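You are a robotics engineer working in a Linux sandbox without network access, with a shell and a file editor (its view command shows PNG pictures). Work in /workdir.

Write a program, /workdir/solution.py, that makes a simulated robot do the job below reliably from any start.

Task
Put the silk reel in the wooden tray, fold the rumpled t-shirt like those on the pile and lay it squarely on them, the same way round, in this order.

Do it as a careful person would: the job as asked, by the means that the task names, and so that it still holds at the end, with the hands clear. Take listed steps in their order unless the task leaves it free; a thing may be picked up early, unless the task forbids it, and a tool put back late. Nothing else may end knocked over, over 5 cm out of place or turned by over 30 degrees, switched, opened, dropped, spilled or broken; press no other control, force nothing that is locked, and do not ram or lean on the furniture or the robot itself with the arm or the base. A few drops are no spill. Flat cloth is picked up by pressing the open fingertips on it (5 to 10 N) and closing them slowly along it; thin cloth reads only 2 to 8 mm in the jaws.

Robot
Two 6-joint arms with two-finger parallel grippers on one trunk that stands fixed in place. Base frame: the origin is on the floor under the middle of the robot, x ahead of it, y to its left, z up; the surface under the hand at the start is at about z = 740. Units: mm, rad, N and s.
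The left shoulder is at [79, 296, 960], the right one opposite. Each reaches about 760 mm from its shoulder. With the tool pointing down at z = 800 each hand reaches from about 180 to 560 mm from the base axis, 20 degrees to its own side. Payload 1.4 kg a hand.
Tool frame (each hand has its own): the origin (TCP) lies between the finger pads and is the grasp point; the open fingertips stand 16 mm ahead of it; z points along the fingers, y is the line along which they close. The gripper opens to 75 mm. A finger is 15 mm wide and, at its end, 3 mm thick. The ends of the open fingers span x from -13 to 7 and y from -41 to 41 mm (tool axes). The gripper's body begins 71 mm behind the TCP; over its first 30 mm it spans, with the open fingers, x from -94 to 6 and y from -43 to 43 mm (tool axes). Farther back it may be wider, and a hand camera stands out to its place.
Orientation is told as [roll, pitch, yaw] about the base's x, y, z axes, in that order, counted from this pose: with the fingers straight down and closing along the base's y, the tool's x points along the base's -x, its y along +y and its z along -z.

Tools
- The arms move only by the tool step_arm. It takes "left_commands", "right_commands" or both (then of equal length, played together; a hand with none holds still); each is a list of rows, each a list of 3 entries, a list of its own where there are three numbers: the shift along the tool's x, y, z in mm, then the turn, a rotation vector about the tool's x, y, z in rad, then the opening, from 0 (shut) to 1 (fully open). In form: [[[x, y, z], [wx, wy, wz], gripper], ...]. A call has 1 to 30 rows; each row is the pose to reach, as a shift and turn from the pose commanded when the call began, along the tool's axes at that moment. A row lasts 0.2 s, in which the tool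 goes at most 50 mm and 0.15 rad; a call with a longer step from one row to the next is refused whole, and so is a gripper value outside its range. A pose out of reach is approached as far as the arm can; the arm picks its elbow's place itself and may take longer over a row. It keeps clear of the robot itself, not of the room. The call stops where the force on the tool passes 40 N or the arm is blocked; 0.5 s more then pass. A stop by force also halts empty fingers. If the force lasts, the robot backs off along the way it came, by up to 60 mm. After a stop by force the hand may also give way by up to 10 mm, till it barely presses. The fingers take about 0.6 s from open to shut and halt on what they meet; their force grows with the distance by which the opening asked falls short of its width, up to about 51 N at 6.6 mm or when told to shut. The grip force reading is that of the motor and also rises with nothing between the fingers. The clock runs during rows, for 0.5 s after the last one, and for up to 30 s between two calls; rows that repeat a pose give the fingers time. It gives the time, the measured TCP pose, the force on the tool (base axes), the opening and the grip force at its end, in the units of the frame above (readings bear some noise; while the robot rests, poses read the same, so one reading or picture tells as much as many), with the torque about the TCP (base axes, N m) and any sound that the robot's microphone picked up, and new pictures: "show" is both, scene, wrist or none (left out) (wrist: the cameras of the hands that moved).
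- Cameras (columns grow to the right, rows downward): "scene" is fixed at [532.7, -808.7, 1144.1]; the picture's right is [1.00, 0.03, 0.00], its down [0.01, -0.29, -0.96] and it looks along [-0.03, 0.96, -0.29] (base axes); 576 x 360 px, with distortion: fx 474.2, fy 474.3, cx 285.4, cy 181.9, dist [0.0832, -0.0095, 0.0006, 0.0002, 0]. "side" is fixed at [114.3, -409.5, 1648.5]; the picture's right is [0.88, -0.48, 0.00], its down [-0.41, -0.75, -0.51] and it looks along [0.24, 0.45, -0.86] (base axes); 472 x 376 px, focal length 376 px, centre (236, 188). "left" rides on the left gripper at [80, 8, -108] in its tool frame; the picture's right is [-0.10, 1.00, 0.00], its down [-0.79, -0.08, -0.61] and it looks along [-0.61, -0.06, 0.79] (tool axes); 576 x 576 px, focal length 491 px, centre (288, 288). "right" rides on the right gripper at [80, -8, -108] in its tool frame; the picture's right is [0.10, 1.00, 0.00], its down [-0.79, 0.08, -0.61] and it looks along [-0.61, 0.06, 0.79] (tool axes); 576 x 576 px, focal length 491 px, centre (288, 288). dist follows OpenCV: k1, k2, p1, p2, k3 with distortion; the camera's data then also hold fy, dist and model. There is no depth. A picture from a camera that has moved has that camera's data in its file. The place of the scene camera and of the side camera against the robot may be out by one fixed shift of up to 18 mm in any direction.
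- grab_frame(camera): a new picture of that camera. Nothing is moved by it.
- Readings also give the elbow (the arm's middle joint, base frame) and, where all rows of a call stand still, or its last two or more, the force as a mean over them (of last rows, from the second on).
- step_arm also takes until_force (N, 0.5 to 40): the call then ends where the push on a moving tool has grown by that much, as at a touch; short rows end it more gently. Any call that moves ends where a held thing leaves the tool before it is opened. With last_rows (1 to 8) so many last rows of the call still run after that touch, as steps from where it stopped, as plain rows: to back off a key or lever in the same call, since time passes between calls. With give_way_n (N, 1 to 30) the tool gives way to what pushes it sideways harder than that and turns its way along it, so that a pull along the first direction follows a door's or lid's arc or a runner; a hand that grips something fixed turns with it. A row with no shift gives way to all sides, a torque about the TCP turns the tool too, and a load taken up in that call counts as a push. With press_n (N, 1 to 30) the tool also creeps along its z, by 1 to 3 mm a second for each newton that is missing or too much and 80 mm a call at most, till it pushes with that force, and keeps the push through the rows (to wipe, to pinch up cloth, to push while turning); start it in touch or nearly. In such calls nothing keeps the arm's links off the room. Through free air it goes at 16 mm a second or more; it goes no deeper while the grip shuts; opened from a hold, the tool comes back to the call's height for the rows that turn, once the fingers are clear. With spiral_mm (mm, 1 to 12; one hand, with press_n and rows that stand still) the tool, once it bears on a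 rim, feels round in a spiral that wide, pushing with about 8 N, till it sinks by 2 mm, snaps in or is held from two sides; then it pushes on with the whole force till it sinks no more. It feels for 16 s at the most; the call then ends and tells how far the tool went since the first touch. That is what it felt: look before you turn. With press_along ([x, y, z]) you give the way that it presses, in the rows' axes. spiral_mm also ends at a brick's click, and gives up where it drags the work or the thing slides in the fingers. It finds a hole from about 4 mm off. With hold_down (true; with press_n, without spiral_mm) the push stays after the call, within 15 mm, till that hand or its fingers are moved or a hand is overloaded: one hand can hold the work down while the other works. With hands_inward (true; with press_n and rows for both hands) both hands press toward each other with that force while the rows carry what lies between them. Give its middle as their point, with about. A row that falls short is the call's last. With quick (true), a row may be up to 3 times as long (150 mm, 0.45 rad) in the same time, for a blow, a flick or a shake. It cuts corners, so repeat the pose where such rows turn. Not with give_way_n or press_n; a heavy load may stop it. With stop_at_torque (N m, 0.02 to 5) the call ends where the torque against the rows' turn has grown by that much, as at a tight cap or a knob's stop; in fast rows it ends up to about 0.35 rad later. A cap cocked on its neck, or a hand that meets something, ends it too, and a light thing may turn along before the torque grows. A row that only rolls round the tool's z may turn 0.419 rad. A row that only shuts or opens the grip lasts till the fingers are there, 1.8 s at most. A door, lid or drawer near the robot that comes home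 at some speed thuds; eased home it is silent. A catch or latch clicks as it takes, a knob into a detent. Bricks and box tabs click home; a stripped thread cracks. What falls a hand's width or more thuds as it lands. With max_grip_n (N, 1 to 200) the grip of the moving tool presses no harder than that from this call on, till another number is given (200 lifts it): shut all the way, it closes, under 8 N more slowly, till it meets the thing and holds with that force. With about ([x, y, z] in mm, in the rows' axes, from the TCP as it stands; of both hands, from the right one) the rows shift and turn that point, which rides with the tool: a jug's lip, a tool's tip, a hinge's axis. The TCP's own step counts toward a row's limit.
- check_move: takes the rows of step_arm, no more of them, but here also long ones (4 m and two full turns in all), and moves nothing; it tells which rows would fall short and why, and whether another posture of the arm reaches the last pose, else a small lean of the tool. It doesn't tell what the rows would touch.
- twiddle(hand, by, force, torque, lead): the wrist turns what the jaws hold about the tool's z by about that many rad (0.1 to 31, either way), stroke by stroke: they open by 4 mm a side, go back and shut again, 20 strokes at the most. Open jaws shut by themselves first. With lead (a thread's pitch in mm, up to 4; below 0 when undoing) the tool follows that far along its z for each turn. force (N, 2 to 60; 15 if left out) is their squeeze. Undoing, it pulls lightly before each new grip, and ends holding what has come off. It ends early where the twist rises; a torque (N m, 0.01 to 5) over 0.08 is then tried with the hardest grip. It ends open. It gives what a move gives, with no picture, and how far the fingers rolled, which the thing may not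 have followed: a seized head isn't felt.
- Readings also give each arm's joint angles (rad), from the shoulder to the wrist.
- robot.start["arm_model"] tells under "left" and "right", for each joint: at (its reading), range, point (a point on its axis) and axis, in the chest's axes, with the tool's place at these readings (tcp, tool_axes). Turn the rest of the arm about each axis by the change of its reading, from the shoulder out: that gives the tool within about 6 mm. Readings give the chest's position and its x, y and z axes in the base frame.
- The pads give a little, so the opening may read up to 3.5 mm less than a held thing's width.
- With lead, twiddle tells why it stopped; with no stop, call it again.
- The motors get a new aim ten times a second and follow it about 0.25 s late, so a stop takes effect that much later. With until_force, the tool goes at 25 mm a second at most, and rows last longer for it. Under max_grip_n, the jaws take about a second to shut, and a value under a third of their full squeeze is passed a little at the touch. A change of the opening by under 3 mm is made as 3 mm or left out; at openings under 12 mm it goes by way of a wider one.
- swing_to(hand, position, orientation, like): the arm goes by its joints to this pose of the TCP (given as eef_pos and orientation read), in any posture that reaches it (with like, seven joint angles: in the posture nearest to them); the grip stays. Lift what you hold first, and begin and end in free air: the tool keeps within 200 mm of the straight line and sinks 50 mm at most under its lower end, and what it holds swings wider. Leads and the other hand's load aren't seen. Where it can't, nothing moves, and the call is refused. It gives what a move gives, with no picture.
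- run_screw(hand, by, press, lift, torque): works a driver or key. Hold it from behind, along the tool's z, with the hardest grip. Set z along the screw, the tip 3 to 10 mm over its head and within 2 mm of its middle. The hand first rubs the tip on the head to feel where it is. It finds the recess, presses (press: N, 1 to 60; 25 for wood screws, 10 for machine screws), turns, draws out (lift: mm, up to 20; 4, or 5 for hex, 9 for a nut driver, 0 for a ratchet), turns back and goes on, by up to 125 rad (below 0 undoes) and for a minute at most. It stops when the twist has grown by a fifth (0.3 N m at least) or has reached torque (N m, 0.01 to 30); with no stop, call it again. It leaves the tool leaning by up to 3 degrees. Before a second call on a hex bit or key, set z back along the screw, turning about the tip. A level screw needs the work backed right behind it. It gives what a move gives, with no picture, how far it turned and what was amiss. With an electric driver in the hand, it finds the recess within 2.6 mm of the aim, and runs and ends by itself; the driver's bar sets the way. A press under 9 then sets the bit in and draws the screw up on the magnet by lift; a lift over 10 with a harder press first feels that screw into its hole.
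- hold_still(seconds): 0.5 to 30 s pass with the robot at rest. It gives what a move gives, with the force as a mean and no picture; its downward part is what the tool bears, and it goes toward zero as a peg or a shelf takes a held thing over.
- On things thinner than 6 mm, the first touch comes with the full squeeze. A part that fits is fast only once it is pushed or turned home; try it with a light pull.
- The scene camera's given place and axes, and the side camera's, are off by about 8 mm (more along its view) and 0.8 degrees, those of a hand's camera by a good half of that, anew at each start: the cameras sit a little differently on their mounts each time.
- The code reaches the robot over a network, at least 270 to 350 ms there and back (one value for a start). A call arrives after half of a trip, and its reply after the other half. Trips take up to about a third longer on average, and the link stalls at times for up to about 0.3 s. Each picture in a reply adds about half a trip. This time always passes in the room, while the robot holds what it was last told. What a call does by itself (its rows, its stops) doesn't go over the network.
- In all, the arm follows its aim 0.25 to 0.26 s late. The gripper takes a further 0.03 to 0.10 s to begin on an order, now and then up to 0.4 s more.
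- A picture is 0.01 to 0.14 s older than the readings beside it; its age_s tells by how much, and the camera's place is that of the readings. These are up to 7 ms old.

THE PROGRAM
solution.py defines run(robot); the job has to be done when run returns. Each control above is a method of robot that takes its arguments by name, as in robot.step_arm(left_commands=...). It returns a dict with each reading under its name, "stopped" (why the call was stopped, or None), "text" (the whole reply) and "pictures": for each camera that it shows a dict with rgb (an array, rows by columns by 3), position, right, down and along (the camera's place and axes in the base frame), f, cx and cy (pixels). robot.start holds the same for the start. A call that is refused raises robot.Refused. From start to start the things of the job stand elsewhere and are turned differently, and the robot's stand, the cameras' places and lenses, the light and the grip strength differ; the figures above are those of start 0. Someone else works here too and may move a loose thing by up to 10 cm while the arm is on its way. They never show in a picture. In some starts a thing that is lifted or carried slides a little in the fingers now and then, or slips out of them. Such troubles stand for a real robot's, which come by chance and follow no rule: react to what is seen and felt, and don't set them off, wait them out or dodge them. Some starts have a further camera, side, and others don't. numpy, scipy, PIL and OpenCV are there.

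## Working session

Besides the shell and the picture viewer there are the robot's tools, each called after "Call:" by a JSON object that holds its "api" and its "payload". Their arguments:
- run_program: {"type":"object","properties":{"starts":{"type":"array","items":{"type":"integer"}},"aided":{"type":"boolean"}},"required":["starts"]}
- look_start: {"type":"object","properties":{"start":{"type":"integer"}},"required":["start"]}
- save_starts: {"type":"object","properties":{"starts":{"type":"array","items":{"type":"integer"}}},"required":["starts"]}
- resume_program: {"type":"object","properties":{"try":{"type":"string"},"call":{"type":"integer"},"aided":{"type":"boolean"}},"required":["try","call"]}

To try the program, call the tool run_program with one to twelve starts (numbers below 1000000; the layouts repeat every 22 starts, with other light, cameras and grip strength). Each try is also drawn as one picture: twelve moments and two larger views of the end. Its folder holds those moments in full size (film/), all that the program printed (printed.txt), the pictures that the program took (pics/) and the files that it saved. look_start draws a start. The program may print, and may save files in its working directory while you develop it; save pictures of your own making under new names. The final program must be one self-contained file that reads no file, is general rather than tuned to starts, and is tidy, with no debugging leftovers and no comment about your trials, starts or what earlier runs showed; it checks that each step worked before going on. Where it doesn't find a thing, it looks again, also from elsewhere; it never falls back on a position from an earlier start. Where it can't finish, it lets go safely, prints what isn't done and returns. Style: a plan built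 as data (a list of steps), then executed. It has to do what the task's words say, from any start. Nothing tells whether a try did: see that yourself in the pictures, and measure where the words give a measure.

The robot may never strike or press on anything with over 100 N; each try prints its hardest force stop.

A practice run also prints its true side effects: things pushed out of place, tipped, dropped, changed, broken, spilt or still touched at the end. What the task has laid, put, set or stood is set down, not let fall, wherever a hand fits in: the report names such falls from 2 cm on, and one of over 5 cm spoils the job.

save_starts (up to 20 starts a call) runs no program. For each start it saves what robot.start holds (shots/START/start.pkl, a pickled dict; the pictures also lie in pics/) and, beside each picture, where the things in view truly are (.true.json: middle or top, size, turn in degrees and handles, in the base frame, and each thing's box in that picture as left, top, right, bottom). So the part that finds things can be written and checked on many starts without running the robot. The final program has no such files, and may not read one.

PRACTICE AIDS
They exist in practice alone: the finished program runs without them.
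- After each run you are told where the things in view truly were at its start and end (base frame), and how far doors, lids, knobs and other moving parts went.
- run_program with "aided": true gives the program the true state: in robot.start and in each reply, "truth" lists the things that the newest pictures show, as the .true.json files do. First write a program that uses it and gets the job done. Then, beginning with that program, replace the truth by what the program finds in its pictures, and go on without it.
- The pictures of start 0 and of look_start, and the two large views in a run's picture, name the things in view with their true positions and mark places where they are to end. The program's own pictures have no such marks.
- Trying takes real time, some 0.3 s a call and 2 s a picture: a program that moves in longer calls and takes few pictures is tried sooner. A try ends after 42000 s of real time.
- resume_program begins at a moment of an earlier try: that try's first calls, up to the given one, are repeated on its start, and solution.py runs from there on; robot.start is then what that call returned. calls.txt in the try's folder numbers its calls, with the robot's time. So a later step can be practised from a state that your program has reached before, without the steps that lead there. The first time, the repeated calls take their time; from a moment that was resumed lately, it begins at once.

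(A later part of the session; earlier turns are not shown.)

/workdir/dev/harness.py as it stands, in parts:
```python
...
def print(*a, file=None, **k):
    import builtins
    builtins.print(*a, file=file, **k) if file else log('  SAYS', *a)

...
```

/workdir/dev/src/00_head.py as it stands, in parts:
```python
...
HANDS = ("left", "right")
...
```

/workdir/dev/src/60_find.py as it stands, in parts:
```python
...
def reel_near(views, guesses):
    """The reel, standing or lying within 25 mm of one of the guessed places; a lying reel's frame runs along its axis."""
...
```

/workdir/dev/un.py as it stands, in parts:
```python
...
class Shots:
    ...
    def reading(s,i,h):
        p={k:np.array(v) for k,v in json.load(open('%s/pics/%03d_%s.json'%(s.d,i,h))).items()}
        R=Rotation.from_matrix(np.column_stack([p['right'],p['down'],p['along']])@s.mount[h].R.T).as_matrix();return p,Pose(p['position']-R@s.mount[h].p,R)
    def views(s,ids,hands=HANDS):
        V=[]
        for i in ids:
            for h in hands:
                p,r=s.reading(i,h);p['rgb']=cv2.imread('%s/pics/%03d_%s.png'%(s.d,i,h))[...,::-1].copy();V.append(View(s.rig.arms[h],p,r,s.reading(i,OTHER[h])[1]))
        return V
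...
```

Call:
{"api": "run_program", "payload": {"starts": [1026,1027,1028,1029,1030,1031,1032,1033,1034,1035,1036,1037]}}

```text
start 1026: the program ran to its end; ended at 354 s after 193 calls; force stops 0; side effects: none; picture: runs/117_start1026/film.png
truly, at the start (base frame, mm): silk reel middle [536.0, -225.0, 761.0], turned 151.0 degrees; wooden tray top [392.0, 457.0, 744.0], turned -97.0 degrees; rumpled t-shirt middle [446.0, 66.0, 748.0], its own corners (two of the hem, then the upper outer ends) [[367.0, 214.0, 742.0], [251.0, -13.0, 742.0], [501.0, -171.0, 743.0], [494.0, 267.0, 741.0]], the middle of its top edge [622.0, 66.0, 742.0], 67% lying open; folded yellow t-shirt middle [338.0, -317.0, 771.0], turned -89.0 degrees; folded yellow t-shirt middle [349.0, -324.0, 750.0], turned -91.0 degrees; wooden tray middle [392.0, 457.0, 750.0], turned -97.0 degrees
truly, at the end (base frame, mm): silk reel middle [392.0, 463.0, 766.0], turned -130.0 degrees; wooden tray top [393.0, 458.0, 744.0], turned -97.0 degrees; rumpled t-shirt middle [333.0, -317.0, 792.0], its own corners (two of the hem, then the upper outer ends) [[419.0, -262.0, 796.0], [401.0, -357.0, 789.0], [376.0, -275.0, 796.0], [379.0, -335.0, 788.0]], the middle of its top edge [446.0, -307.0, 783.0], 30% lying open; folded yellow t-shirt middle [338.0, -317.0, 771.0], turned -89.0 degrees; folded yellow t-shirt middle [349.0, -324.0, 750.0], turned -91.0 degrees; wooden tray middle [393.0, 458.0, 750.0], turned -97.0 degrees
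The reel is in the tray, and the t-shirt lies folded on the pile.

start 1027: the program ran to its end; ended at 374 s after 196 calls; force stops 0; side effects: none; picture: runs/117_start1027/film.png
truly, at the start (base frame, mm): silk reel middle [532.0, -309.0, 761.0], turned 12.0 degrees; wooden tray top [266.0, 271.0, 744.0], turned -117.0 degrees; rumpled t-shirt middle [411.0, 54.0, 748.0], its own corners (two of the hem, then the upper outer ends) [[331.0, 202.0, 742.0], [216.0, -26.0, 742.0], [467.0, -183.0, 743.0], [458.0, 255.0, 741.0]], the middle of its top edge [586.0, 55.0, 742.0], 67% lying open; folded yellow t-shirt middle [338.0, -367.0, 771.0], turned -89.0 degrees; folded yellow t-shirt middle [349.0, -374.0, 750.0], turned -91.0 degrees; shoulder piece middle [222.0, -655.0, 753.0], turned -77.0 degrees; neck disc middle [319.0, -655.0, 744.0], turned -90.0 degrees; wooden tray middle [266.0, 271.0, 750.0], turned -117.0 degrees
truly, at the end (base frame, mm): silk reel middle [269.0, 286.0, 766.0], turned 84.0 degrees; wooden tray top [266.0, 271.0, 744.0], turned -117.0 degrees; rumpled t-shirt middle [327.0, -369.0, 793.0], its own corners (two of the hem, then the upper outer ends) [[401.0, -343.0, 790.0], [367.0, -399.0, 786.0], [380.0, -333.0, 798.0], [394.0, -391.0, 786.0]], the middle of its top edge [400.0, -382.0, 783.0], 28% lying open; folded yellow t-shirt middle [338.0, -367.0, 771.0], turned -89.0 degrees; folded yellow t-shirt middle [349.0, -374.0, 750.0], turned -91.0 degrees; wooden tray middle [266.0, 271.0, 750.0], turned -117.0 degrees; neck disc middle [319.0, -655.0, 744.0], turned -90.0 degrees; shoulder piece middle [222.0, -655.0, 753.0], turned -77.0 degrees
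The reel is in the tray, and the t-shirt lies folded on the pile.

start 1028: the program ran to its end; ended at 400 s after 214 calls; force stops 0; side effects: none; picture: runs/117_start1028/film.png
truly, at the start (base frame, mm): silk reel middle [577.0, -325.0, 761.0], turned -42.0 degrees; wooden tray top [349.0, 303.0, 744.0], turned -107.0 degrees; rumpled t-shirt middle [424.0, -47.0, 748.0], its own corners (two of the hem, then the upper outer ends) [[344.0, 101.0, 742.0], [229.0, -127.0, 742.0], [480.0, -284.0, 743.0], [471.0, 154.0, 741.0]], the middle of its top edge [599.0, -46.0, 742.0], 67% lying open; folded yellow t-shirt middle [338.0, -417.0, 771.0], turned -89.0 degrees; folded yellow t-shirt middle [349.0, -424.0, 750.0], turned -91.0 degrees; wooden tray middle [349.0, 303.0, 750.0], turned -107.0 degrees
truly, at the end (base frame, mm): silk reel middle [348.0, 304.0, 766.0], turned 37.0 degrees; wooden tray top [349.0, 303.0, 744.0], turned -107.0 degrees; rumpled t-shirt middle [320.0, -421.0, 795.0], its own corners (two of the hem, then the upper outer ends) [[410.0, -381.0, 800.0], [389.0, -445.0, 787.0], [350.0, -386.0, 812.0], [288.0, -343.0, 789.0]], the middle of its top edge [423.0, -388.0, 796.0], 26% lying open; folded yellow t-shirt middle [339.0, -416.0, 771.0], turned -88.0 degrees; folded yellow t-shirt middle [349.0, -423.0, 750.0], turned -91.0 degrees; wooden tray middle [349.0, 303.0, 750.0], turned -107.0 degrees
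The reel is in the tray, and the t-shirt lies folded on the pile.

start 1029: the program ran to its end; ended at 389 s after 206 calls; force stops 0; side effects: none; picture: runs/117_start1029/film.png
truly, at the start (base frame, mm): silk reel middle [583.0, -304.0, 761.0], turned -170.0 degrees; wooden tray top [341.0, 375.0, 744.0], turned -100.0 degrees; rumpled t-shirt middle [459.0, 52.0, 748.0], its own corners (two of the hem, then the upper outer ends) [[404.0, 210.0, 742.0], [254.0, 4.0, 742.0], [476.0, -191.0, 743.0], [538.0, 243.0, 741.0]], the middle of its top edge [632.0, 24.0, 742.0], 67% lying open; folded yellow t-shirt middle [388.0, -367.0, 771.0], turned -89.0 degrees; folded yellow t-shirt middle [399.0, -374.0, 750.0], turned -91.0 degrees; wooden tray middle [341.0, 375.0, 750.0], turned -100.0 degrees; shoulder piece middle [272.0, -655.0, 753.0], turned -77.0 degrees; neck disc middle [369.0, -655.0, 744.0], turned -90.0 degrees
truly, at the end (base frame, mm): silk reel middle [346.0, 378.0, 766.0], turned -89.0 degrees; wooden tray top [341.0, 375.0, 744.0], turned -100.0 degrees; rumpled t-shirt middle [372.0, -361.0, 794.0], its own corners (two of the hem, then the upper outer ends) [[453.0, -342.0, 796.0], [441.0, -395.0, 789.0], [412.0, -318.0, 805.0], [412.0, -373.0, 786.0]], the middle of its top edge [487.0, -355.0, 783.0], 29% lying open; folded yellow t-shirt middle [388.0, -367.0, 771.0], turned -89.0 degrees; folded yellow t-shirt middle [399.0, -374.0, 750.0], turned -91.0 degrees; wooden tray middle [341.0, 375.0, 750.0], turned -100.0 degrees
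The reel is in the tray, and the t-shirt lies folded on the pile.

start 1030: the program ran to its end; ended at 381 s after 208 calls; force stops 0; side effects: none; picture: runs/117_start1030/film.png
truly, at the start (base frame, mm): silk reel middle [581.0, -379.0, 761.0], turned -113.0 degrees; wooden tray top [355.0, 319.0, 744.0], turned -92.0 degrees; rumpled t-shirt middle [453.0, -29.0, 748.0], its own corners (two of the hem, then the upper outer ends) [[366.0, 115.0, 742.0], [262.0, -118.0, 742.0], [520.0, -263.0, 743.0], [490.0, 174.0, 741.0]], the middle of its top edge [628.0, -20.0, 742.0], 67% lying open; wooden tray middle [355.0, 319.0, 750.0], turned -92.0 degrees; folded yellow t-shirt middle [388.0, -417.0, 771.0], turned -89.0 degrees; folded yellow t-shirt middle [399.0, -424.0, 750.0], turned -91.0 degrees
truly, at the end (base frame, mm): silk reel middle [352.0, 321.0, 766.0], turned -29.0 degrees; wooden tray top [355.0, 319.0, 744.0], turned -92.0 degrees; rumpled t-shirt middle [373.0, -425.0, 794.0], its own corners (two of the hem, then the upper outer ends) [[444.0, -396.0, 796.0], [440.0, -449.0, 788.0], [409.0, -380.0, 807.0], [414.0, -431.0, 787.0]], the middle of its top edge [485.0, -416.0, 783.0], 29% lying open; folded yellow t-shirt middle [389.0, -416.0, 771.0], turned -88.0 degrees; folded yellow t-shirt middle [400.0, -423.0, 750.0], turned -91.0 degrees; wooden tray middle [355.0, 319.0, 750.0], turned -92.0 degrees
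The reel is in the tray, and the t-shirt lies folded on the pile.

start 1031: the program ran to its end; ended at 390 s after 210 calls; force stops 0; side effects: none; picture: runs/117_start1031/film.png
truly, at the start (base frame, mm): silk reel middle [572.0, -228.0, 761.0], turned -115.0 degrees; wooden tray top [401.0, 534.0, 744.0], turned -55.0 degrees; rumpled t-shirt middle [431.0, 155.0, 748.0], its own corners (two of the hem, then the upper outer ends) [[353.0, 304.0, 742.0], [236.0, 77.0, 742.0], [484.0, -82.0, 743.0], [480.0, 356.0, 741.0]], the middle of its top edge [607.0, 154.0, 742.0], 67% lying open; shoulder piece middle [272.0, -505.0, 753.0], turned -77.0 degrees; neck disc middle [369.0, -505.0, 744.0], turned -90.0 degrees; folded yellow t-shirt middle [388.0, -217.0, 771.0], turned -89.0 degrees; folded yellow t-shirt middle [399.0, -224.0, 750.0], turned -91.0 degrees; form slice middle [468.0, -622.0, 753.0], turned -97.0 degrees; wooden tray middle [401.0, 534.0, 750.0], turned -55.0 degrees
truly, at the end (base frame, mm): silk reel middle [404.0, 540.0, 766.0], turned -31.0 degrees; wooden tray top [401.0, 534.0, 744.0], turned -55.0 degrees; rumpled t-shirt middle [377.0, -219.0, 793.0], its own corners (two of the hem, then the upper outer ends) [[453.0, -173.0, 798.0], [441.0, -244.0, 789.0], [417.0, -176.0, 802.0], [390.0, -239.0, 786.0]], the middle of its top edge [490.0, -196.0, 783.0], 29% lying open; folded yellow t-shirt middle [388.0, -217.0, 771.0], turned -89.0 degrees; folded yellow t-shirt middle [399.0, -224.0, 750.0], turned -91.0 degrees; wooden tray middle [401.0, 534.0, 750.0], turned -55.0 degrees; shoulder piece middle [272.0, -505.0, 753.0], turned -77.0 degrees
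The reel is in the tray, and the t-shirt lies folded on the pile.

start 1032: the program ran to its end; ended at 369 s after 209 calls; force stops 0; side effects: none; picture: runs/117_start1032/film.png
truly, at the start (base frame, mm): silk reel middle [573.0, -294.0, 761.0], turned 109.0 degrees; wooden tray top [333.0, 214.0, 744.0], turned -97.0 degrees; rumpled t-shirt middle [443.0, -1.0, 748.0], its own corners (two of the hem, then the upper outer ends) [[357.0, 144.0, 742.0], [251.0, -89.0, 742.0], [508.0, -235.0, 743.0], [481.0, 202.0, 741.0]], the middle of its top edge [618.0, 7.0, 742.0], 68% lying open; wooden tray middle [333.0, 214.0, 750.0], turned -97.0 degrees; folded yellow t-shirt middle [388.0, -417.0, 771.0], turned -89.0 degrees; folded yellow t-shirt middle [399.0, -424.0, 750.0], turned -91.0 degrees; shoulder piece middle [272.0, -705.0, 753.0], turned -77.0 degrees; neck disc middle [369.0, -705.0, 744.0], turned -90.0 degrees
truly, at the end (base frame, mm): silk reel middle [332.0, 221.0, 766.0], turned 171.0 degrees; wooden tray top [333.0, 214.0, 744.0], turned -97.0 degrees; rumpled t-shirt middle [378.0, -420.0, 793.0], its own corners (two of the hem, then the upper outer ends) [[465.0, -383.0, 792.0], [462.0, -451.0, 788.0], [405.0, -379.0, 802.0], [411.0, -436.0, 789.0]], the middle of its top edge [485.0, -419.0, 783.0], 29% lying open; folded yellow t-shirt middle [389.0, -415.0, 771.0], turned -88.0 degrees; folded yellow t-shirt middle [399.0, -423.0, 750.0], turned -91.0 degrees; wooden tray middle [333.0, 214.0, 750.0], turned -97.0 degrees; shoulder piece middle [272.0, -705.0, 753.0], turned -77.0 degrees
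The reel is in the tray, and the t-shirt lies folded on the pile.

start 1033: the program ran to its end; ended at 176 s after 101 calls; force stops 0; side effects: none; picture: runs/117_start1033/film.png
truly, at the start (base frame, mm): silk reel middle [589.0, -356.0, 761.0], turned 42.0 degrees; wooden tray top [424.0, 320.0, 744.0], turned -117.0 degrees; rumpled t-shirt middle [491.0, -80.0, 748.0], its own corners (two of the hem, then the upper outer ends) [[390.0, 54.0, 742.0], [310.0, -188.0, 742.0], [581.0, -306.0, 743.0], [508.0, 126.0, 741.0]], the middle of its top edge [665.0, -54.0, 742.0], 67% lying open; folded yellow t-shirt middle [388.0, -467.0, 771.0], turned -89.0 degrees; folded yellow t-shirt middle [399.0, -474.0, 750.0], turned -91.0 degrees; wooden tray middle [424.0, 320.0, 750.0], turned -117.0 degrees
truly, at the end (base frame, mm): silk reel middle [386.0, 107.0, 756.0], turned 143.0 degrees; wooden tray top [424.0, 320.0, 744.0], turned -117.0 degrees; rumpled t-shirt middle [491.0, -80.0, 748.0], its own corners (two of the hem, then the upper outer ends) [[390.0, 54.0, 742.0], [310.0, -188.0, 742.0], [581.0, -306.0, 743.0], [508.0, 126.0, 741.0]], the middle of its top edge [665.0, -54.0, 742.0], 67% lying open; folded yellow t-shirt middle [388.0, -467.0, 771.0], turned -89.0 degrees; wooden tray middle [424.0, 320.0, 750.0], turned -117.0 degrees; folded yellow t-shirt middle [399.0, -474.0, 750.0], turned -91.0 degrees
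Could not put the silk reel in the tray: the right hand is empty.
Could not put the silk reel in the tray: the reel is no longer where it was.
Could not put the silk reel in the tray: the reel is no longer where it was.
Could not put the silk reel in the tray: the reel is no longer where it was.
Could not put the silk reel in the tray: the reel is no longer where it was.
Not done: put the silk reel in the tray; lay the t-shirt face down with one side folded in; fold in its other side; fold it in half; lay it on the pile; smooth it so that it lies squarely

start 1034: the program ran to its end; ended at 402 s after 224 calls; force stops 0; side effects: none; picture: runs/117_start1034/film.png
truly, at the start (base frame, mm): silk reel middle [666.0, -145.0, 761.0], turned -50.0 degrees; wooden tray top [285.0, 405.0, 744.0], turned -107.0 degrees; rumpled t-shirt middle [372.0, 119.0, 748.0], its own corners (two of the hem, then the upper outer ends) [[300.0, 270.0, 742.0], [173.0, 49.0, 742.0], [415.0, -121.0, 743.0], [429.0, 317.0, 741.0]], the middle of its top edge [547.0, 110.0, 742.0], 67% lying open; folded yellow t-shirt middle [338.0, -267.0, 771.0], turned -89.0 degrees; wooden tray middle [285.0, 405.0, 750.0], turned -107.0 degrees; folded yellow t-shirt middle [349.0, -274.0, 750.0], turned -91.0 degrees; neck disc middle [319.0, -555.0, 744.0], turned -90.0 degrees
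truly, at the end (base frame, mm): silk reel middle [285.0, 405.0, 766.0], turned 56.0 degrees; wooden tray top [285.0, 405.0, 744.0], turned -107.0 degrees; rumpled t-shirt middle [323.0, -270.0, 792.0], its own corners (two of the hem, then the upper outer ends) [[410.0, -247.0, 792.0], [391.0, -308.0, 788.0], [358.0, -225.0, 795.0], [366.0, -293.0, 792.0]], the middle of its top edge [438.0, -269.0, 783.0], 29% lying open; folded yellow t-shirt middle [338.0, -267.0, 771.0], turned -89.0 degrees; folded yellow t-shirt middle [349.0, -274.0, 750.0], turned -91.0 degrees; wooden tray middle [285.0, 405.0, 750.0], turned -107.0 degrees
The reel is in the tray, and the t-shirt lies folded on the pile.

start 1035: the program ran to its end; ended at 391 s after 192 calls; force stops 0; side effects: none; picture: runs/117_start1035/film.png
truly, at the start (base frame, mm): silk reel middle [574.0, -149.0, 761.0], turned 67.0 degrees; wooden tray top [288.0, 479.0, 744.0], turned -112.0 degrees; rumpled t-shirt middle [382.0, 200.0, 748.0], its own corners (two of the hem, then the upper outer ends) [[281.0, 334.0, 742.0], [202.0, 91.0, 742.0], [473.0, -26.0, 743.0], [398.0, 406.0, 741.0]], the middle of its top edge [555.0, 227.0, 742.0], 67% lying open; folded yellow t-shirt middle [338.0, -217.0, 771.0], turned -89.0 degrees; neck disc middle [319.0, -505.0, 744.0], turned -90.0 degrees; folded yellow t-shirt middle [349.0, -224.0, 750.0], turned -91.0 degrees; shoulder piece middle [222.0, -505.0, 753.0], turned -77.0 degrees; wooden tray middle [288.0, 479.0, 750.0], turned -112.0 degrees; form slice middle [318.0, -622.0, 753.0], turned -95.0 degrees; bun foot middle [221.0, -622.0, 754.0], turned -78.0 degrees; form slice middle [418.0, -622.0, 753.0], turned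 -97.0 degrees; form slice middle [315.0, -744.0, 753.0], turned -100.0 degrees; form slice middle [223.0, -745.0, 753.0], turned -81.0 degrees
truly, at the end (base frame, mm): silk reel middle [283.0, 478.0, 766.0], turned -175.0 degrees; wooden tray top [288.0, 479.0, 744.0], turned -112.0 degrees; rumpled t-shirt middle [331.0, -213.0, 793.0], its own corners (two of the hem, then the upper outer ends) [[426.0, -169.0, 795.0], [390.0, -231.0, 787.0], [371.0, -174.0, 800.0], [354.0, -240.0, 793.0]], the middle of its top edge [444.0, -204.0, 783.0], 29% lying open; folded yellow t-shirt middle [338.0, -217.0, 771.0], turned -89.0 degrees; folded yellow t-shirt middle [349.0, -224.0, 750.0], turned -91.0 degrees; wooden tray middle [288.0, 479.0, 750.0], turned -112.0 degrees; neck disc middle [319.0, -505.0, 744.0], turned -90.0 degrees; shoulder piece middle [222.0, -505.0, 753.0], turned -77.0 degrees
The reel is in the tray, and the t-shirt lies folded on the pile.

start 1036: the program ran to its end; ended at 375 s after 219 calls; force stops 0; side effects: none; picture: runs/117_start1036/film.png
truly, at the start (base frame, mm): silk reel middle [514.0, -280.0, 761.0], turned -87.0 degrees; wooden tray top [375.0, 512.0, 744.0], turned -126.0 degrees; rumpled t-shirt middle [383.0, 158.0, 748.0], its own corners (two of the hem, then the upper outer ends) [[304.0, 306.0, 742.0], [188.0, 79.0, 742.0], [438.0, -79.0, 743.0], [431.0, 359.0, 741.0]], the middle of its top edge [559.0, 158.0, 742.0], 67% lying open; folded yellow t-shirt middle [338.0, -267.0, 771.0], turned -89.0 degrees; folded yellow t-shirt middle [349.0, -274.0, 750.0], turned -91.0 degrees; neck disc middle [319.0, -555.0, 744.0], turned -90.0 degrees; shoulder piece middle [222.0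, -555.0, 753.0], turned -77.0 degrees; wooden tray middle [375.0, 512.0, 750.0], turned -126.0 degrees
truly, at the end (base frame, mm): silk reel middle [379.0, 519.0, 766.0], turned 8.0 degrees; wooden tray top [375.0, 512.0, 744.0], turned -126.0 degrees; rumpled t-shirt middle [320.0, -271.0, 793.0], its own corners (two of the hem, then the upper outer ends) [[415.0, -249.0, 792.0], [367.0, -295.0, 789.0], [359.0, -228.0, 799.0], [335.0, -301.0, 793.0]], the middle of its top edge [430.0, -272.0, 791.0], 28% lying open; folded yellow t-shirt middle [338.0, -267.0, 771.0], turned -89.0 degrees; folded yellow t-shirt middle [349.0, -274.0, 750.0], turned -91.0 degrees; wooden tray middle [375.0, 512.0, 750.0], turned -126.0 degrees; neck disc middle [319.0, -555.0, 744.0], turned -90.0 degrees; shoulder piece middle [222.0, -555.0, 753.0], turned -77.0 degrees
The reel is in the tray, and the t-shirt lies folded on the pile.

start 1037: the program ran to its end; ended at 371 s after 206 calls; force stops 0; side effects: none; picture: runs/117_start1037/film.png
truly, at the start (base frame, mm): silk reel middle [546.0, -187.0, 761.0], turned -90.0 degrees; wooden tray top [260.0, 352.0, 744.0], turned -127.0 degrees; rumpled t-shirt middle [408.0, 34.0, 748.0], its own corners (two of the hem, then the upper outer ends) [[295.0, 159.0, 742.0], [238.0, -90.0, 742.0], [519.0, -182.0, 743.0], [405.0, 241.0, 741.0]], the middle of its top edge [578.0, 77.0, 742.0], 67% lying open; folded yellow t-shirt middle [338.0, -367.0, 771.0], turned -89.0 degrees; folded yellow t-shirt middle [349.0, -374.0, 750.0], turned -91.0 degrees; wooden tray middle [260.0, 352.0, 750.0], turned -127.0 degrees
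truly, at the end (base frame, mm): silk reel middle [252.0, 349.0, 766.0], turned 49.0 degrees; wooden tray top [260.0, 352.0, 744.0], turned -127.0 degrees; rumpled t-shirt middle [327.0, -373.0, 793.0], its own corners (two of the hem, then the upper outer ends) [[414.0, -317.0, 802.0], [406.0, -401.0, 789.0], [365.0, -333.0, 801.0], [351.0, -403.0, 787.0]], the middle of its top edge [432.0, -356.0, 784.0], 28% lying open; folded yellow t-shirt middle [338.0, -367.0, 771.0], turned -89.0 degrees; folded yellow t-shirt middle [349.0, -374.0, 750.0], turned -91.0 degrees; wooden tray middle [260.0, 352.0, 750.0], turned -127.0 degrees
The reel is in the tray, and the t-shirt lies folded on the pile.
```

```bash
cd /workdir/dev; timeout 560 python3 un.py 117
```

```text
1026 14 extent [-114.  -99.] [110. 103.] 
1027 15 extent [-130. -108.] [113. 107.] 
1028 16 extent [-117.  -98.] [99. 92.] 
1029 17 extent [-122.  -90.] [100. 105.] 
1030 18 extent [-119. -107.] [107.  95.] 
1031 19 extent [-116. -101.] [104.  95.] 
1032 20 extent [-114. -101.] [103. 100.] 
1033 incomplete
1034 0 extent [-120. -101.] [104.  99.] 
1035 1 extent [-110.  -95.] [103. 102.] 
1036 2 extent [-121. -103.] [100. 100.] 
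1037 3 extent [-113. -103.] [105.  95.] 
```

View /workdir/runs/117_start1033/film.png

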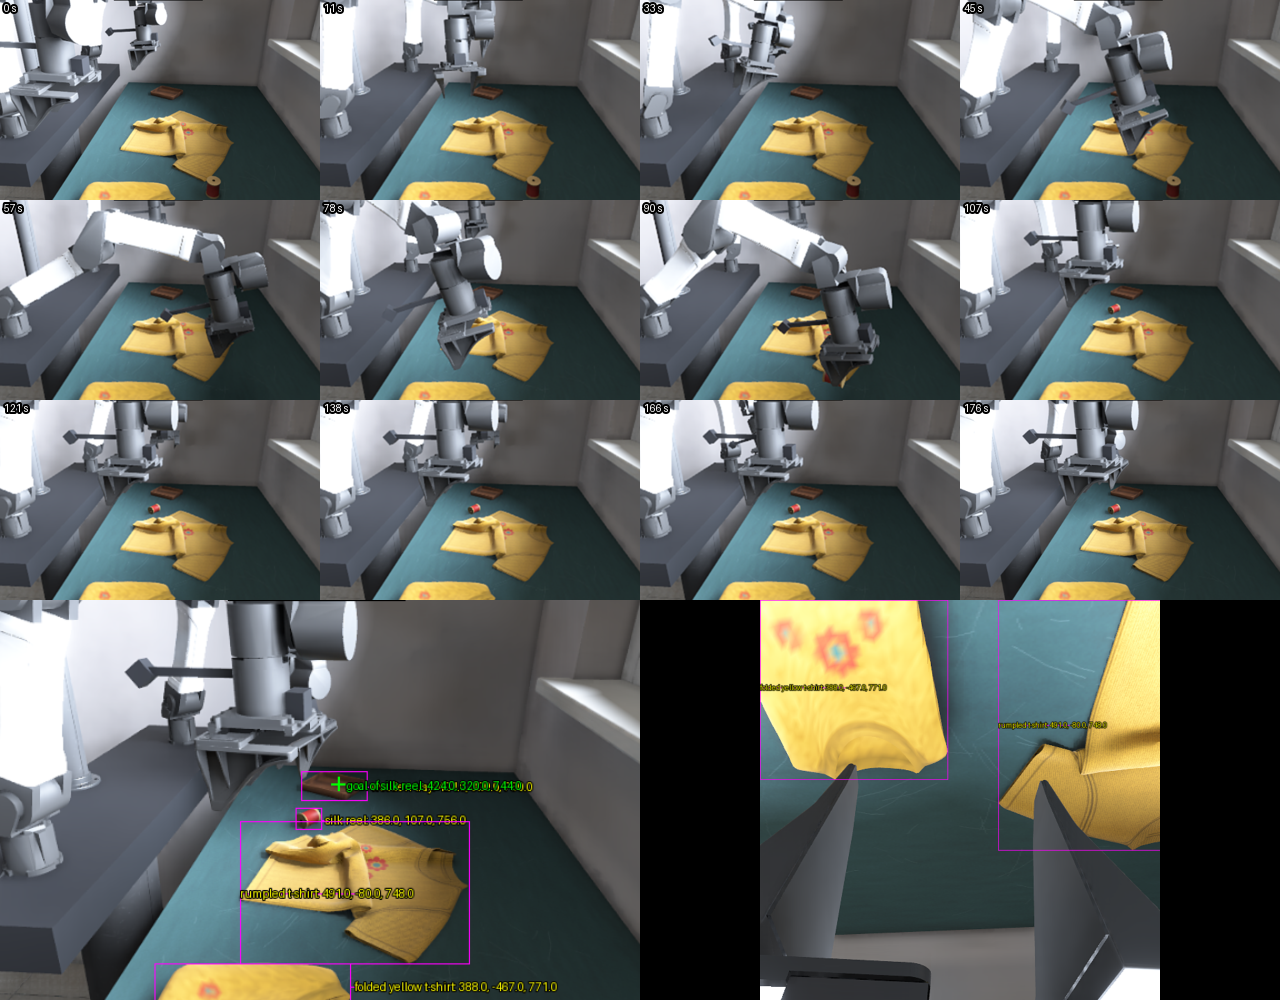

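View /workdir/dev/u.png

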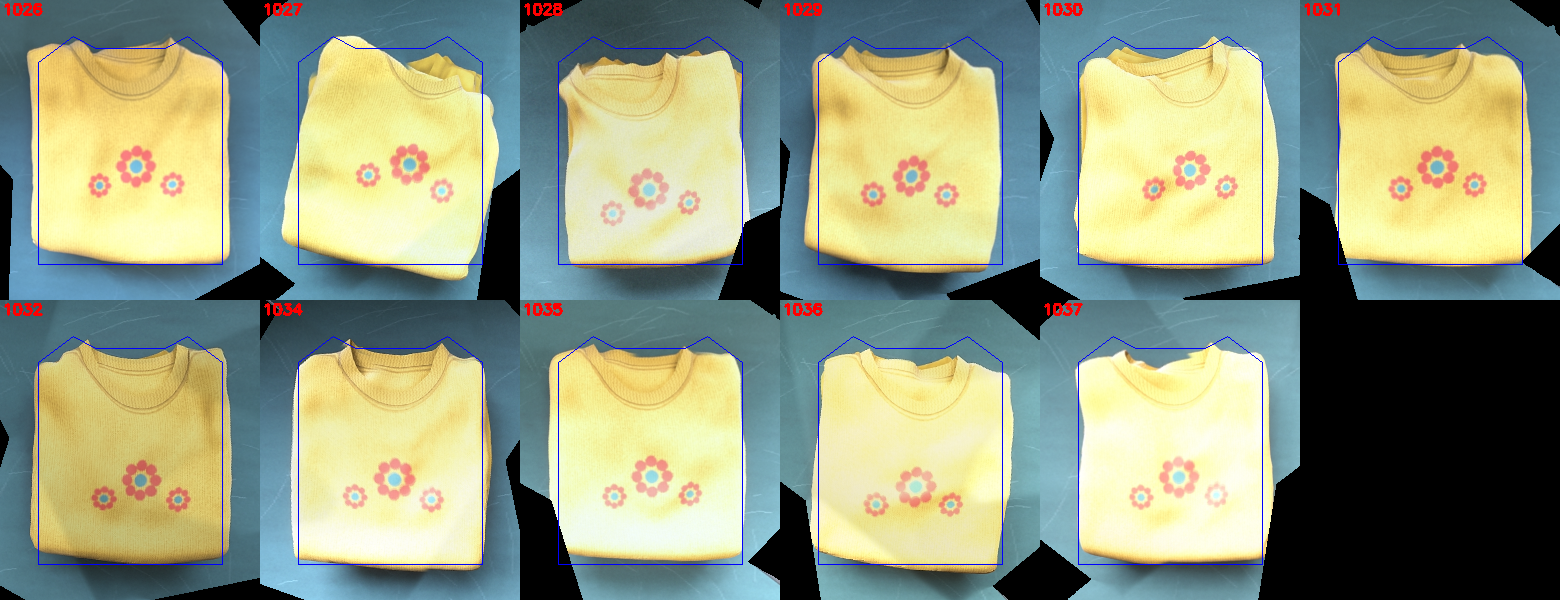

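```bash
cd /workdir/dev; cat src/60_find.py src/50_map.py; ls ../runs/117_start1033/pics | grep png | tr '\n' ' '; cut -c1-110 ../runs/117_start1033/calls.txt | tail -62
```

```text
# ---------------------------------------------------------------- looking for things

# Viewpoints for either hand: distance from the shoulder, inward swing, height, tilt and turn (mm and degrees).
SURVEY = [(230, -15, 195, -15, 0), (300, -12, 250, 0, 0), (330, 15, 200, 10, 85), (400, 10, 150, 0, 40),
          (400, 10, 150, 0, -40), (480, 20, 180, 15, 0), (320, 33, 245, 0, 0), (230, 35, 195, -15, 0)]
OUTSKIRTS = [(250, 0, 230, 10, 80), (420, -5, 220, 15, 60), (500, 0, 220, 20, 0), (380, 25, 260, 20, -30)]
PARKING = (300, -12, 250, 0, 0)

# Ways to watch a place: the fingertips' height, their least and greatest tilt, and the place's angle off their axis.
Look = namedtuple("Look", "height least most angle")
STEEPLY, ASLANT, PAST_A_LOAD = Look(210, -0.3, 0.2, 0.48), Look(150, 0.3, 0.4, 0.48), Look(230, -0.1, 0.4, 0.29)

REEL_RADIUS, REEL_LENGTH = 16.5, 42.0
TRAY_SIZE, TRAY_HEIGHT, TRAY_FLOOR = np.array([130.0, 110.0]), 20.0, 5.0
PILE_HEIGHT = 42.0
FOLDED = np.array([(-114, 0), (-114, 92), (88, 92), (114, 57), (102, 35), (102, -35), (114, -57), (88, -92),
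                   (-114, -92), (-114, 0)], float)       # outline of a folded shirt, the collar ahead

Sight = namedtuple("Sight", "frame sure lying", defaults=(False,))


def viewpoint(hand, radius, inward, height, tilt, turn):
    swing = -SIDE[hand] * np.radians(inward)
    place = shoulder(hand)[:2] + radius * direction(swing)
    return Goal(at_height(place, height), swing + SIDE[hand] * np.radians(turn), np.radians(tilt), LOOK)


def alone(hand, goal):
    """A station for one hand, with the other out of its way."""
    return {hand: goal, OTHER[hand]: viewpoint(OTHER[hand], *PARKING)}


def nearer_hand(place):
    return min(HANDS, key=lambda hand: reach(hand, place))


def watching(hand, place, level=0.0, turn=0.0, look=STEEPLY):
    """A goal from which the hand's camera has a place in the clear part of its picture."""
    h, yaw = look.height + 0.6 * level, azimuth(hand, place) + turn
    tilt = np.clip((reach(hand, place) - 520) / 460, look.least, look.most)
    camera, ray = np.array([(82, 0, -124), (-np.sin(look.angle), 0, np.cos(look.angle))]) @ attitude(yaw, tilt).T
    middle = camera - ray * (h - level + camera[2]) / ray[2]
    return Goal(at_height(place - middle[:2], h), yaw, tilt, LOOK)


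def gaze(rig, viewpoints):
    return [view for v in viewpoints for view in rig.look({hand: viewpoint(hand, *v) for hand in HANDS}).values()]


def inspect(rig, hand, place, level=0.0, look=STEEPLY):
    """Views of a place from the two sides that suit the arm best."""
    turns = np.arange(-1.6, 1.7, 0.2)
    stations = [alone(hand, watching(hand, place, level, turn, look)) for turn in turns]
    costs = postures(rig.arms, stations)[1] + 3 * turns ** 2
    first = np.argmin(costs[:-4] + costs[4:])
    return [rig.look(stations[index])[hand] for index in (first, first + 4)]


def locate(rig, name, find, last, level, look=STEEPLY, hand=None):
    """Looks closely where a thing was last seen. Follows it if it has moved, and searches the table if it is gone."""
    searches, place = [SURVEY, OUTSKIRTS, SURVEY], last and last.frame.origin
    for _ in range(8):
        if place is not None:
            sight = find(inspect(rig, hand or nearer_hand(place), place, level, look))
            if sight and sight.sure and norm(sight.frame.origin - place) < 50:
                return sight
        elif searches:
            sight = find(gaze(rig, searches.pop(0)))
        place = sight and sight.frame.origin
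    raise Trouble(f"the {name} is not to be seen")


def find_tray(views):
    """The frame of the tray, along its longer side."""
    for outline in outlines(solid(TableMap(views, TRAY_HEIGHT).wood, 5), 3000):
        middle, sides, degrees = cv2.minAreaRect(np.float32(outline))
        if min(sides) > 55 and max(sides) < 175 and middle[0] > TABLE_FRONT:
            frame = Frame(middle, np.radians(degrees + 90 * (sides[1] > sides[0])))
            return Sight(frame, np.all(abs(np.sort(sides)[::-1] - TRAY_SIZE) < 16))
    return None


def reel_surface():
    """Points on an upright reel about its middle, their normals, and which of them lie on the thread."""
    ring = np.array([[*direction(angle), 0] for angle in np.arange(16) * np.pi / 8])
    up = np.tile([0.0, 0.0, 1.0], (16, 1))
    bands = [(14.5 * ring + z * up, ring) for z in (-14, -5, 5, 13)]
    bands += [(radius * ring + end * REEL_LENGTH / 2 * up, end * up) for end in (-1, 1) for radius in (8, 14.5)]
    points, normals = map(np.vstack, zip(*bands))
    return points, normals, normals[:, 2] == 0


def reel_match(views, middles, axes):
    """For each of the middles, the share of the reel's visible surface that has the right colour in the views."""
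    points, normals, thread = reel_surface()
    points, right, total = middles[:, None] + points @ axes.T, 0.0, 1e-6
    for view in views:
        weight = np.maximum(normals @ axes.T @ unit(view.camera.p - middles.mean(axis=0)) - 0.25, 0)
        weight = weight * view.read(view.clear(), points)
        red, table = (view.read(layer, points) for layer in (view.colours.red, view.colours.table))
        right = right + np.sum(weight * np.where(thread, red, 1 - red - table), axis=1)
        total = total + weight.sum(axis=1)
    return right / (total + 1)


def reel_near(views, guesses):
    """The reel, standing or lying within 25 mm of one of the guessed places; a lying reel's frame runs along its axis."""
    best, sight = 0.55, None
    stances = [(False, 0.0)] + [(True, angle) for angle in np.arange(8) * np.pi / 8]
    for middle, (lying, angle) in product(guesses, stances):
        axes = turned(2, angle) @ turned(1, lying * np.pi / 2)
        for step in (5.0, 1.0):
            places = middle + step * np.mgrid[-4:5, -4:5].reshape(2, -1).T
            match = reel_match(views, at_height(places, REEL_RADIUS if lying else REEL_LENGTH / 2), axes)
            middle = places[match > match.max() - 0.015].mean(axis=0)
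        if match.max() > best:
            best, sight = match.max(), Sight(Frame(middle, angle), match.max() > 0.75, lying)
    return sight


def find_reel(views):
    patches = outlines(solid(TableMap(views, 12).red, 2), 80)
    small = [patch.mean(axis=0) for patch in patches if area(patch) < 2500 and patch[:, 0].min() > TABLE_FRONT]
    return reel_near(views, small[:8])


def find_pile(views):
    """The frame of the pile's top shirt, toward its collar."""
    for outline in outlines(solid(TableMap(views, PILE_HEIGHT - 8).cloth, 4), 15000):
        if area(outline) < 60000:
            middle, _, degrees = cv2.minAreaRect(np.float32(outline))
            frame, miss = fit_edge(FOLDED, outline, np.array([middle]), np.radians(degrees + np.arange(0, 360, 90)))
            return Sight(frame, miss < 6)
    return None

# ---------------------------------------------------------------- maps of the table

MAP_ORIGIN, MAP_SIZE, MAP_STEP = np.array([100.0, -760.0]), (400, 760), 2.0


def to_cells(xy):
    return (np.asarray(xy, float)[..., :2] - MAP_ORIGIN) / MAP_STEP


def to_places(cells):
    return np.asarray(cells, float) * MAP_STEP + MAP_ORIGIN


def solid(mask, radius):
    """The mask without its parts that are too thin to hold a disc."""
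    size = 2 * int(round(radius / MAP_STEP)) + 1
    return cv2.morphologyEx(np.uint8(mask), cv2.MORPH_OPEN, cv2.getStructuringElement(cv2.MORPH_ELLIPSE, (size, size))) > 0


def painted(outline):
    mask = np.zeros(MAP_SIZE[::-1], np.uint8)
    cv2.fillPoly(mask, [np.round(to_cells(outline)).astype(np.int32)], 1)
    return mask


def outlines(mask, least=0.0):
    """The outer outlines of a mask's patches from the least area on, the largest first."""
    found = [to_places(c[:, 0]) for c in cv2.findContours(np.uint8(mask), cv2.RETR_EXTERNAL, cv2.CHAIN_APPROX_NONE)[0]]
    return sorted((outline for outline in found if area(outline) >= least), key=area, reverse=True)


def area(outline):
    return cv2.contourArea(np.asarray(outline, np.float32))


def clearance(mask):
    """For each cell, how far it lies outside the mask; inside it is negative."""
    inside, outside = (cv2.distanceTransform(np.uint8(m), cv2.DIST_L2, cv2.DIST_MASK_PRECISE) for m in (mask > 0, mask == 0))
    return (outside - inside + np.where(mask > 0, 0.5, -0.5)) * MAP_STEP


def read_map(layer, places):
    return map_coordinates(layer, np.moveaxis(to_cells(places)[..., ::-1], -1, 0), order=1, mode="nearest")


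class TableMap:
    """Several views merged as seen from above, at the level h mm over the table.

    A thing that stands up hides the table behind it from some views, so a sight of bare table counts most."""

    def __init__(self, views, h=2.0):
        votes = np.zeros(MAP_SIZE[::-1] + (5,), np.float32)
        for view in views:
            depths = view.depths(h)
            weight = view.clear() * (depths < 900) * (300 / depths) ** 3
            layers = np.dstack([*view.colours, np.ones_like(weight)]) * weight[..., None]
            votes += view.warp(layers.astype(np.float32), MAP_ORIGIN, MAP_SIZE, MAP_STEP, h)
        self.seen = votes[..., 4] > 0
        winner = (votes * [3, 1, 1, 1, 0.01]).argmax(axis=2)
        self.table, self.cloth, self.wood, self.red = (self.seen & (winner == k) for k in range(4))

    def taken(self):
        """Where something other than bare table was seen."""
        return solid(self.seen & ~self.table, 4)


class Frame:
    """Coordinates on the table: along a heading, and across it to the left."""

    def __init__(self, origin, angle):
        self.origin, self.angle = np.array(origin, float)[:2], angle
        self.along, self.across = self.axes = np.array([direction(angle), direction(angle + np.pi / 2)])

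    def at(self, a, u):
        return self.origin + a * self.along + u * self.across

    def placed(self, points):
        return self.origin + np.asarray(points) @ self.axes

    def of(self, points):
        return (np.asarray(points)[..., :2] - self.origin) @ self.axes.T


def dotted(corners, spacing=8.0):
    """Points at even steps along a chain of corners."""
    lengths = np.r_[0, np.cumsum(np.linalg.norm(np.diff(corners, axis=0), axis=1))]
    return resampled(corners, lengths, np.linspace(0, lengths[-1], int(lengths[-1] / spacing) + 1))


def fit_edge(shape, outline, origins, angles):
    """The frame, near one of the origins and angles, that lays a shape on the outline; and the mean miss."""
    distance, points = clearance(painted(outline)), dotted(shape)
    turns = np.array([points @ Frame((0, 0), angle).axes for angle in angles])
    misses = np.minimum(abs(read_map(distance, origins[:, None, None] + turns)), 20).mean(axis=2)
    i, j = np.unravel_index(misses.argmin(), misses.shape)
    fit = least_squares(lambda x: read_map(distance, Frame(x[:2], x[2]).placed(points)), [*origins[i], angles[j]],
                        loss="soft_l1", f_scale=2, x_scale=[1, 1, 0.01])
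    return Frame(fit.x[:2], fit.x[2]), float(abs(fit.fun).mean())


def box(size):
    """Points round a rectangle about the origin."""
    return dotted(np.array([(1, 1), (-1, 1), (-1, -1), (1, -1), (1, 1)]) * size / 2)
000_left.png 000_right.png 000_scene.png 000_side.png 004_left.png 004_right.png 007_left.png 007_right.png 009_left.png 009_right.png 012_left.png 012_right.png 014_left.png 014_right.png 017_left.png 017_right.png 019_left.png 019_right.png 022_left.png 022_right.png 025_left.png 025_right.png 027_left.png 027_right.png 030_left.png 030_right.png 032_left.png 032_right.png 035_left.png 035_right.png 044_left.png 044_right.png 046_left.png 046_right.png 049_left.png 049_right.png 051_left.png 051_right.png 054_left.png 054_right.png 056_left.png 056_right.png 059_left.png 059_right.png 068_left.png 068_right.png 079_left.png 079_right.png 082_left.png 082_right.png 084_left.png 084_right.png 087_left.png 087_right.png 090_left.png 090_right.png 092_left.png 092_right.png 094_left.png 094_right.png 097_left.png 097_right.png 099_left.png 099_right.png 102_left.png 102_right.png 104_left.png 104_right.png 106_left.png 106_right.png 109_left.png 109_right.png 111_left.png 111_right.png 114_left.png 114_right.png 116_left.png 116_right.png 118_left.png 118_right.png 121_left.png 121_right.png 123_left.png 123_right.png 125_left.png 125_right.png 40 68.9 s check_move
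41 71.1 s step_arm
42 72.1 s check_move
43 74.8 s step_arm
44 75.6 s check_move
45 77.9 s step_arm
46 79.1 s check_move
47 80.9 s step_arm
48 81.8 s check_move
49 84.3 s step_arm
50 86.7 s step_arm
51 87.1 s check_move
52 89.0 s step_arm
53 89.5 s check_move
54 93.2 s step_arm
55 94.0 s check_move
56 95.5 s step_arm
57 95.9 s check_move
58 99.4 s step_arm
59 100.9 s step_arm
60 101.3 s check_move
61 103.3 s step_arm
62 103.9 s check_move
63 107.3 s step_arm
64 108.1 s check_move
65 110.4 s step_arm
66 111.6 s check_move
67 114.1 s step_arm
68 115.1 s check_move
69 119.8 s step_arm
70 120.6 s check_move
71 122.9 s step_arm
72 123.9 s check_move
73 125.8 s step_arm
74 126.6 s check_move
75 128.8 s step_arm
76 130.1 s check_move
77 132.5 s step_arm
78 133.5 s check_move
79 138.2 s step_arm
80 139.0 s check_move
81 141.2 s step_arm
82 142.2 s check_move
83 144.1 s step_arm
84 144.8 s check_move
85 147.1 s step_arm
86 148.3 s check_move
87 150.8 s step_arm
88 151.8 s check_move
89 156.4 s step_arm
90 157.3 s check_move
91 159.6 s step_arm
92 160.5 s check_move
93 162.4 s step_arm
94 163.2 s check_move
95 165.5 s step_arm
96 166.5 s check_move
97 168.8 s step_arm
98 169.6 s check_move
99 171.9 s step_arm
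100 173.0 s check_move
101 175.5 s step_arm
```

View /workdir/dev/t.png

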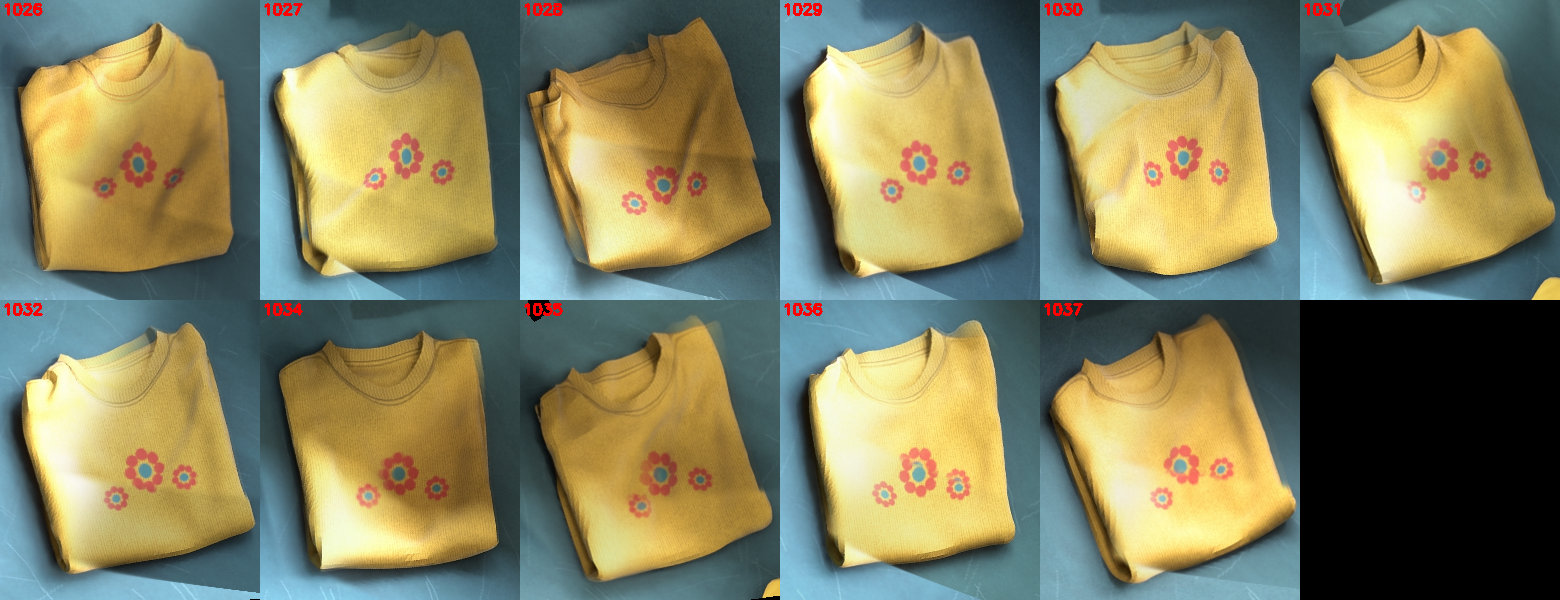

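```bash
cd /workdir/dev; cat > r33.py <<'EOF'
from un import *
S=Shots('/workdir/runs/117_start1033')
T=[]
for i in S.ids[9:]:
    print(i,[ (h,S.reading(i,h)[1].p.round()) for h in HANDS])
for i,h in [(35,'right'),(59,'right'),(68,'right'),(79,'left'),(82,'left'),(84,'left'),(87,'left'),(90,'left'),(102,'left'),(114,'left')]:
    V=S.views([i],[h]);im=V[0].rgb[...,::-1].copy()
    s=reel_near(V,[np.array([386,107.])]); print(i,h,s and (s.frame.origin,s.frame.angle,s.sure,s.lying))
    cv2.putText(im,'%d %s'%(i,h),(5,25),0,.9,(0,0,255),2);T.append(cv2.resize(im,(320,320)))
cv2.imwrite('w.png',np.vstack([np.hstack(T[:5]),np.hstack(T[5:])]))
EOF
python3 r33.py; head -45 ../runs/117_start1033/calls.txt | tr '\n' ';'
```

```text
25 [('left', array([408., 343., 961.])), ('right', array([ 360., -354.,  988.]))]
27 [('left', array([388., 335., 953.])), ('right', array([ 360., -353.,  989.]))]
30 [('left', array([326., 361., 987.])), ('right', array([ 486., -299.,  903.]))]
32 [('left', array([327., 361., 987.])), ('right', array([ 479., -392.,  902.]))]
35 [('left', array([328., 362., 987.])), ('right', array([ 562., -355.,  868.]))]
44 [('left', array([412., 345., 963.])), ('right', array([ 360., -353.,  987.]))]
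46 [('left', array([390., 337., 953.])), ('right', array([ 357., -354.,  989.]))]
49 [('left', array([328., 363., 988.])), ('right', array([ 484., -298.,  902.]))]
51 [('left', array([327., 363., 986.])), ('right', array([ 477., -392.,  901.]))]
54 [('left', array([327., 362., 987.])), ('right', array([ 450., -362.,  903.]))]
56 [('left', array([327., 362., 986.])), ('right', array([ 424., -451.,  905.]))]
59 [('left', array([328., 362., 986.])), ('right', array([ 515., -428.,  864.]))]
68 [('left', array([328., 362., 986.])), ('right', array([393., 120., 847.]))]
79 [('left', array([308., 205., 904.])), ('right', array([ 360., -355.,  988.]))]
82 [('left', array([269., 136., 901.])), ('right', array([ 359., -355.,  991.]))]
84 [('left', array([358., 107., 860.])), ('right', array([ 359., -355.,  991.]))]
87 [('left', array([413., 344., 962.])), ('right', array([ 359., -355.,  990.]))]
90 [('left', array([393., 337., 955.])), ('right', array([ 360., -355.,  991.]))]
92 [('left', array([304., 211., 904.])), ('right', array([ 360., -355.,  991.]))]
94 [('left', array([262., 139., 902.])), ('right', array([ 359., -355.,  992.]))]
97 [('left', array([358., 107., 861.])), ('right', array([ 360., -356.,  991.]))]
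99 [('left', array([413., 344., 962.])), ('right', array([ 359., -355.,  990.]))]
102 [('left', array([391., 338., 952.])), ('right', array([ 359., -355.,  990.]))]
104 [('left', array([303., 211., 902.])), ('right', array([ 358., -355.,  990.]))]
106 [('left', array([260., 141., 901.])), ('right', array([ 359., -355.,  990.]))]
109 [('left', array([356., 108., 860.])), ('right', array([ 359., -355.,  991.]))]
111 [('left', array([412., 344., 959.])), ('right', array([ 360., -355.,  991.]))]
114 [('left', array([391., 337., 952.])), ('right', array([ 361., -356.,  991.]))]
116 [('left', array([301., 212., 905.])), ('right', array([ 360., -356.,  991.]))]
118 [('left', array([259., 142., 902.])), ('right', array([ 360., -356.,  991.]))]
121 [('left', array([299., 209., 902.])), ('right', array([ 360., -356.,  991.]))]
123 [('left', array([259., 140., 901.])), ('right', array([ 360., -356.,  991.]))]
125 [('left', array([361., 105., 860.])), ('right', array([ 359., -356.,  991.]))]
35 right None
59 right None
68 right (array([410., 131.]), 0.0, np.False_, False)
79 left (array([390.42, 102.92]), np.float64(0.7853981633974483), np.True_, True)
82 left (array([395. , 101.5]), np.float64(0.7853981633974483), np.False_, True)
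84 left (array([398.5 , 100.12]), np.float64(0.7853981633974483), np.False_, True)
87 left None
90 left None
102 left None
114 left None
1 1.0 s swing_to;2 2.1 s swing_to;3 2.6 s check_move;4 5.3 s step_arm;5 6.1 s check_move;6 7.8 s step_arm;7 8.6 s check_move;8 11.3 s step_arm;9 12.1 s check_move;10 14.4 s step_arm;11 15.2 s check_move;12 18.5 s step_arm;13 19.3 s check_move;14 21.4 s step_arm;15 22.2 s check_move;16 24.4 s step_arm;17 25.2 s check_move;18 26.9 s step_arm;19 32.6 s check_move;20 35.2 s step_arm;21 36.0 s check_move;22 38.3 s step_arm;23 39.3 s check_move;24 42.1 s step_arm;25 43.1 s check_move;26 45.4 s step_arm;27 46.6 s check_move;28 48.4 s step_arm;29 49.3 s check_move;30 51.8 s step_arm;31 54.0 s step_arm;32 54.7 s check_move;33 56.6 s step_arm;34 57.1 s check_move;35 61.0 s step_arm;36 61.8 s check_move;37 64.2 s step_arm;38 65.2 s check_move;39 68.1 s step_arm;40 68.9 s check_move;41 71.1 s step_arm;42 72.1 s check_move;43 74.8 s step_arm;44 75.6 s check_move;45 77.9 s step_arm;
```

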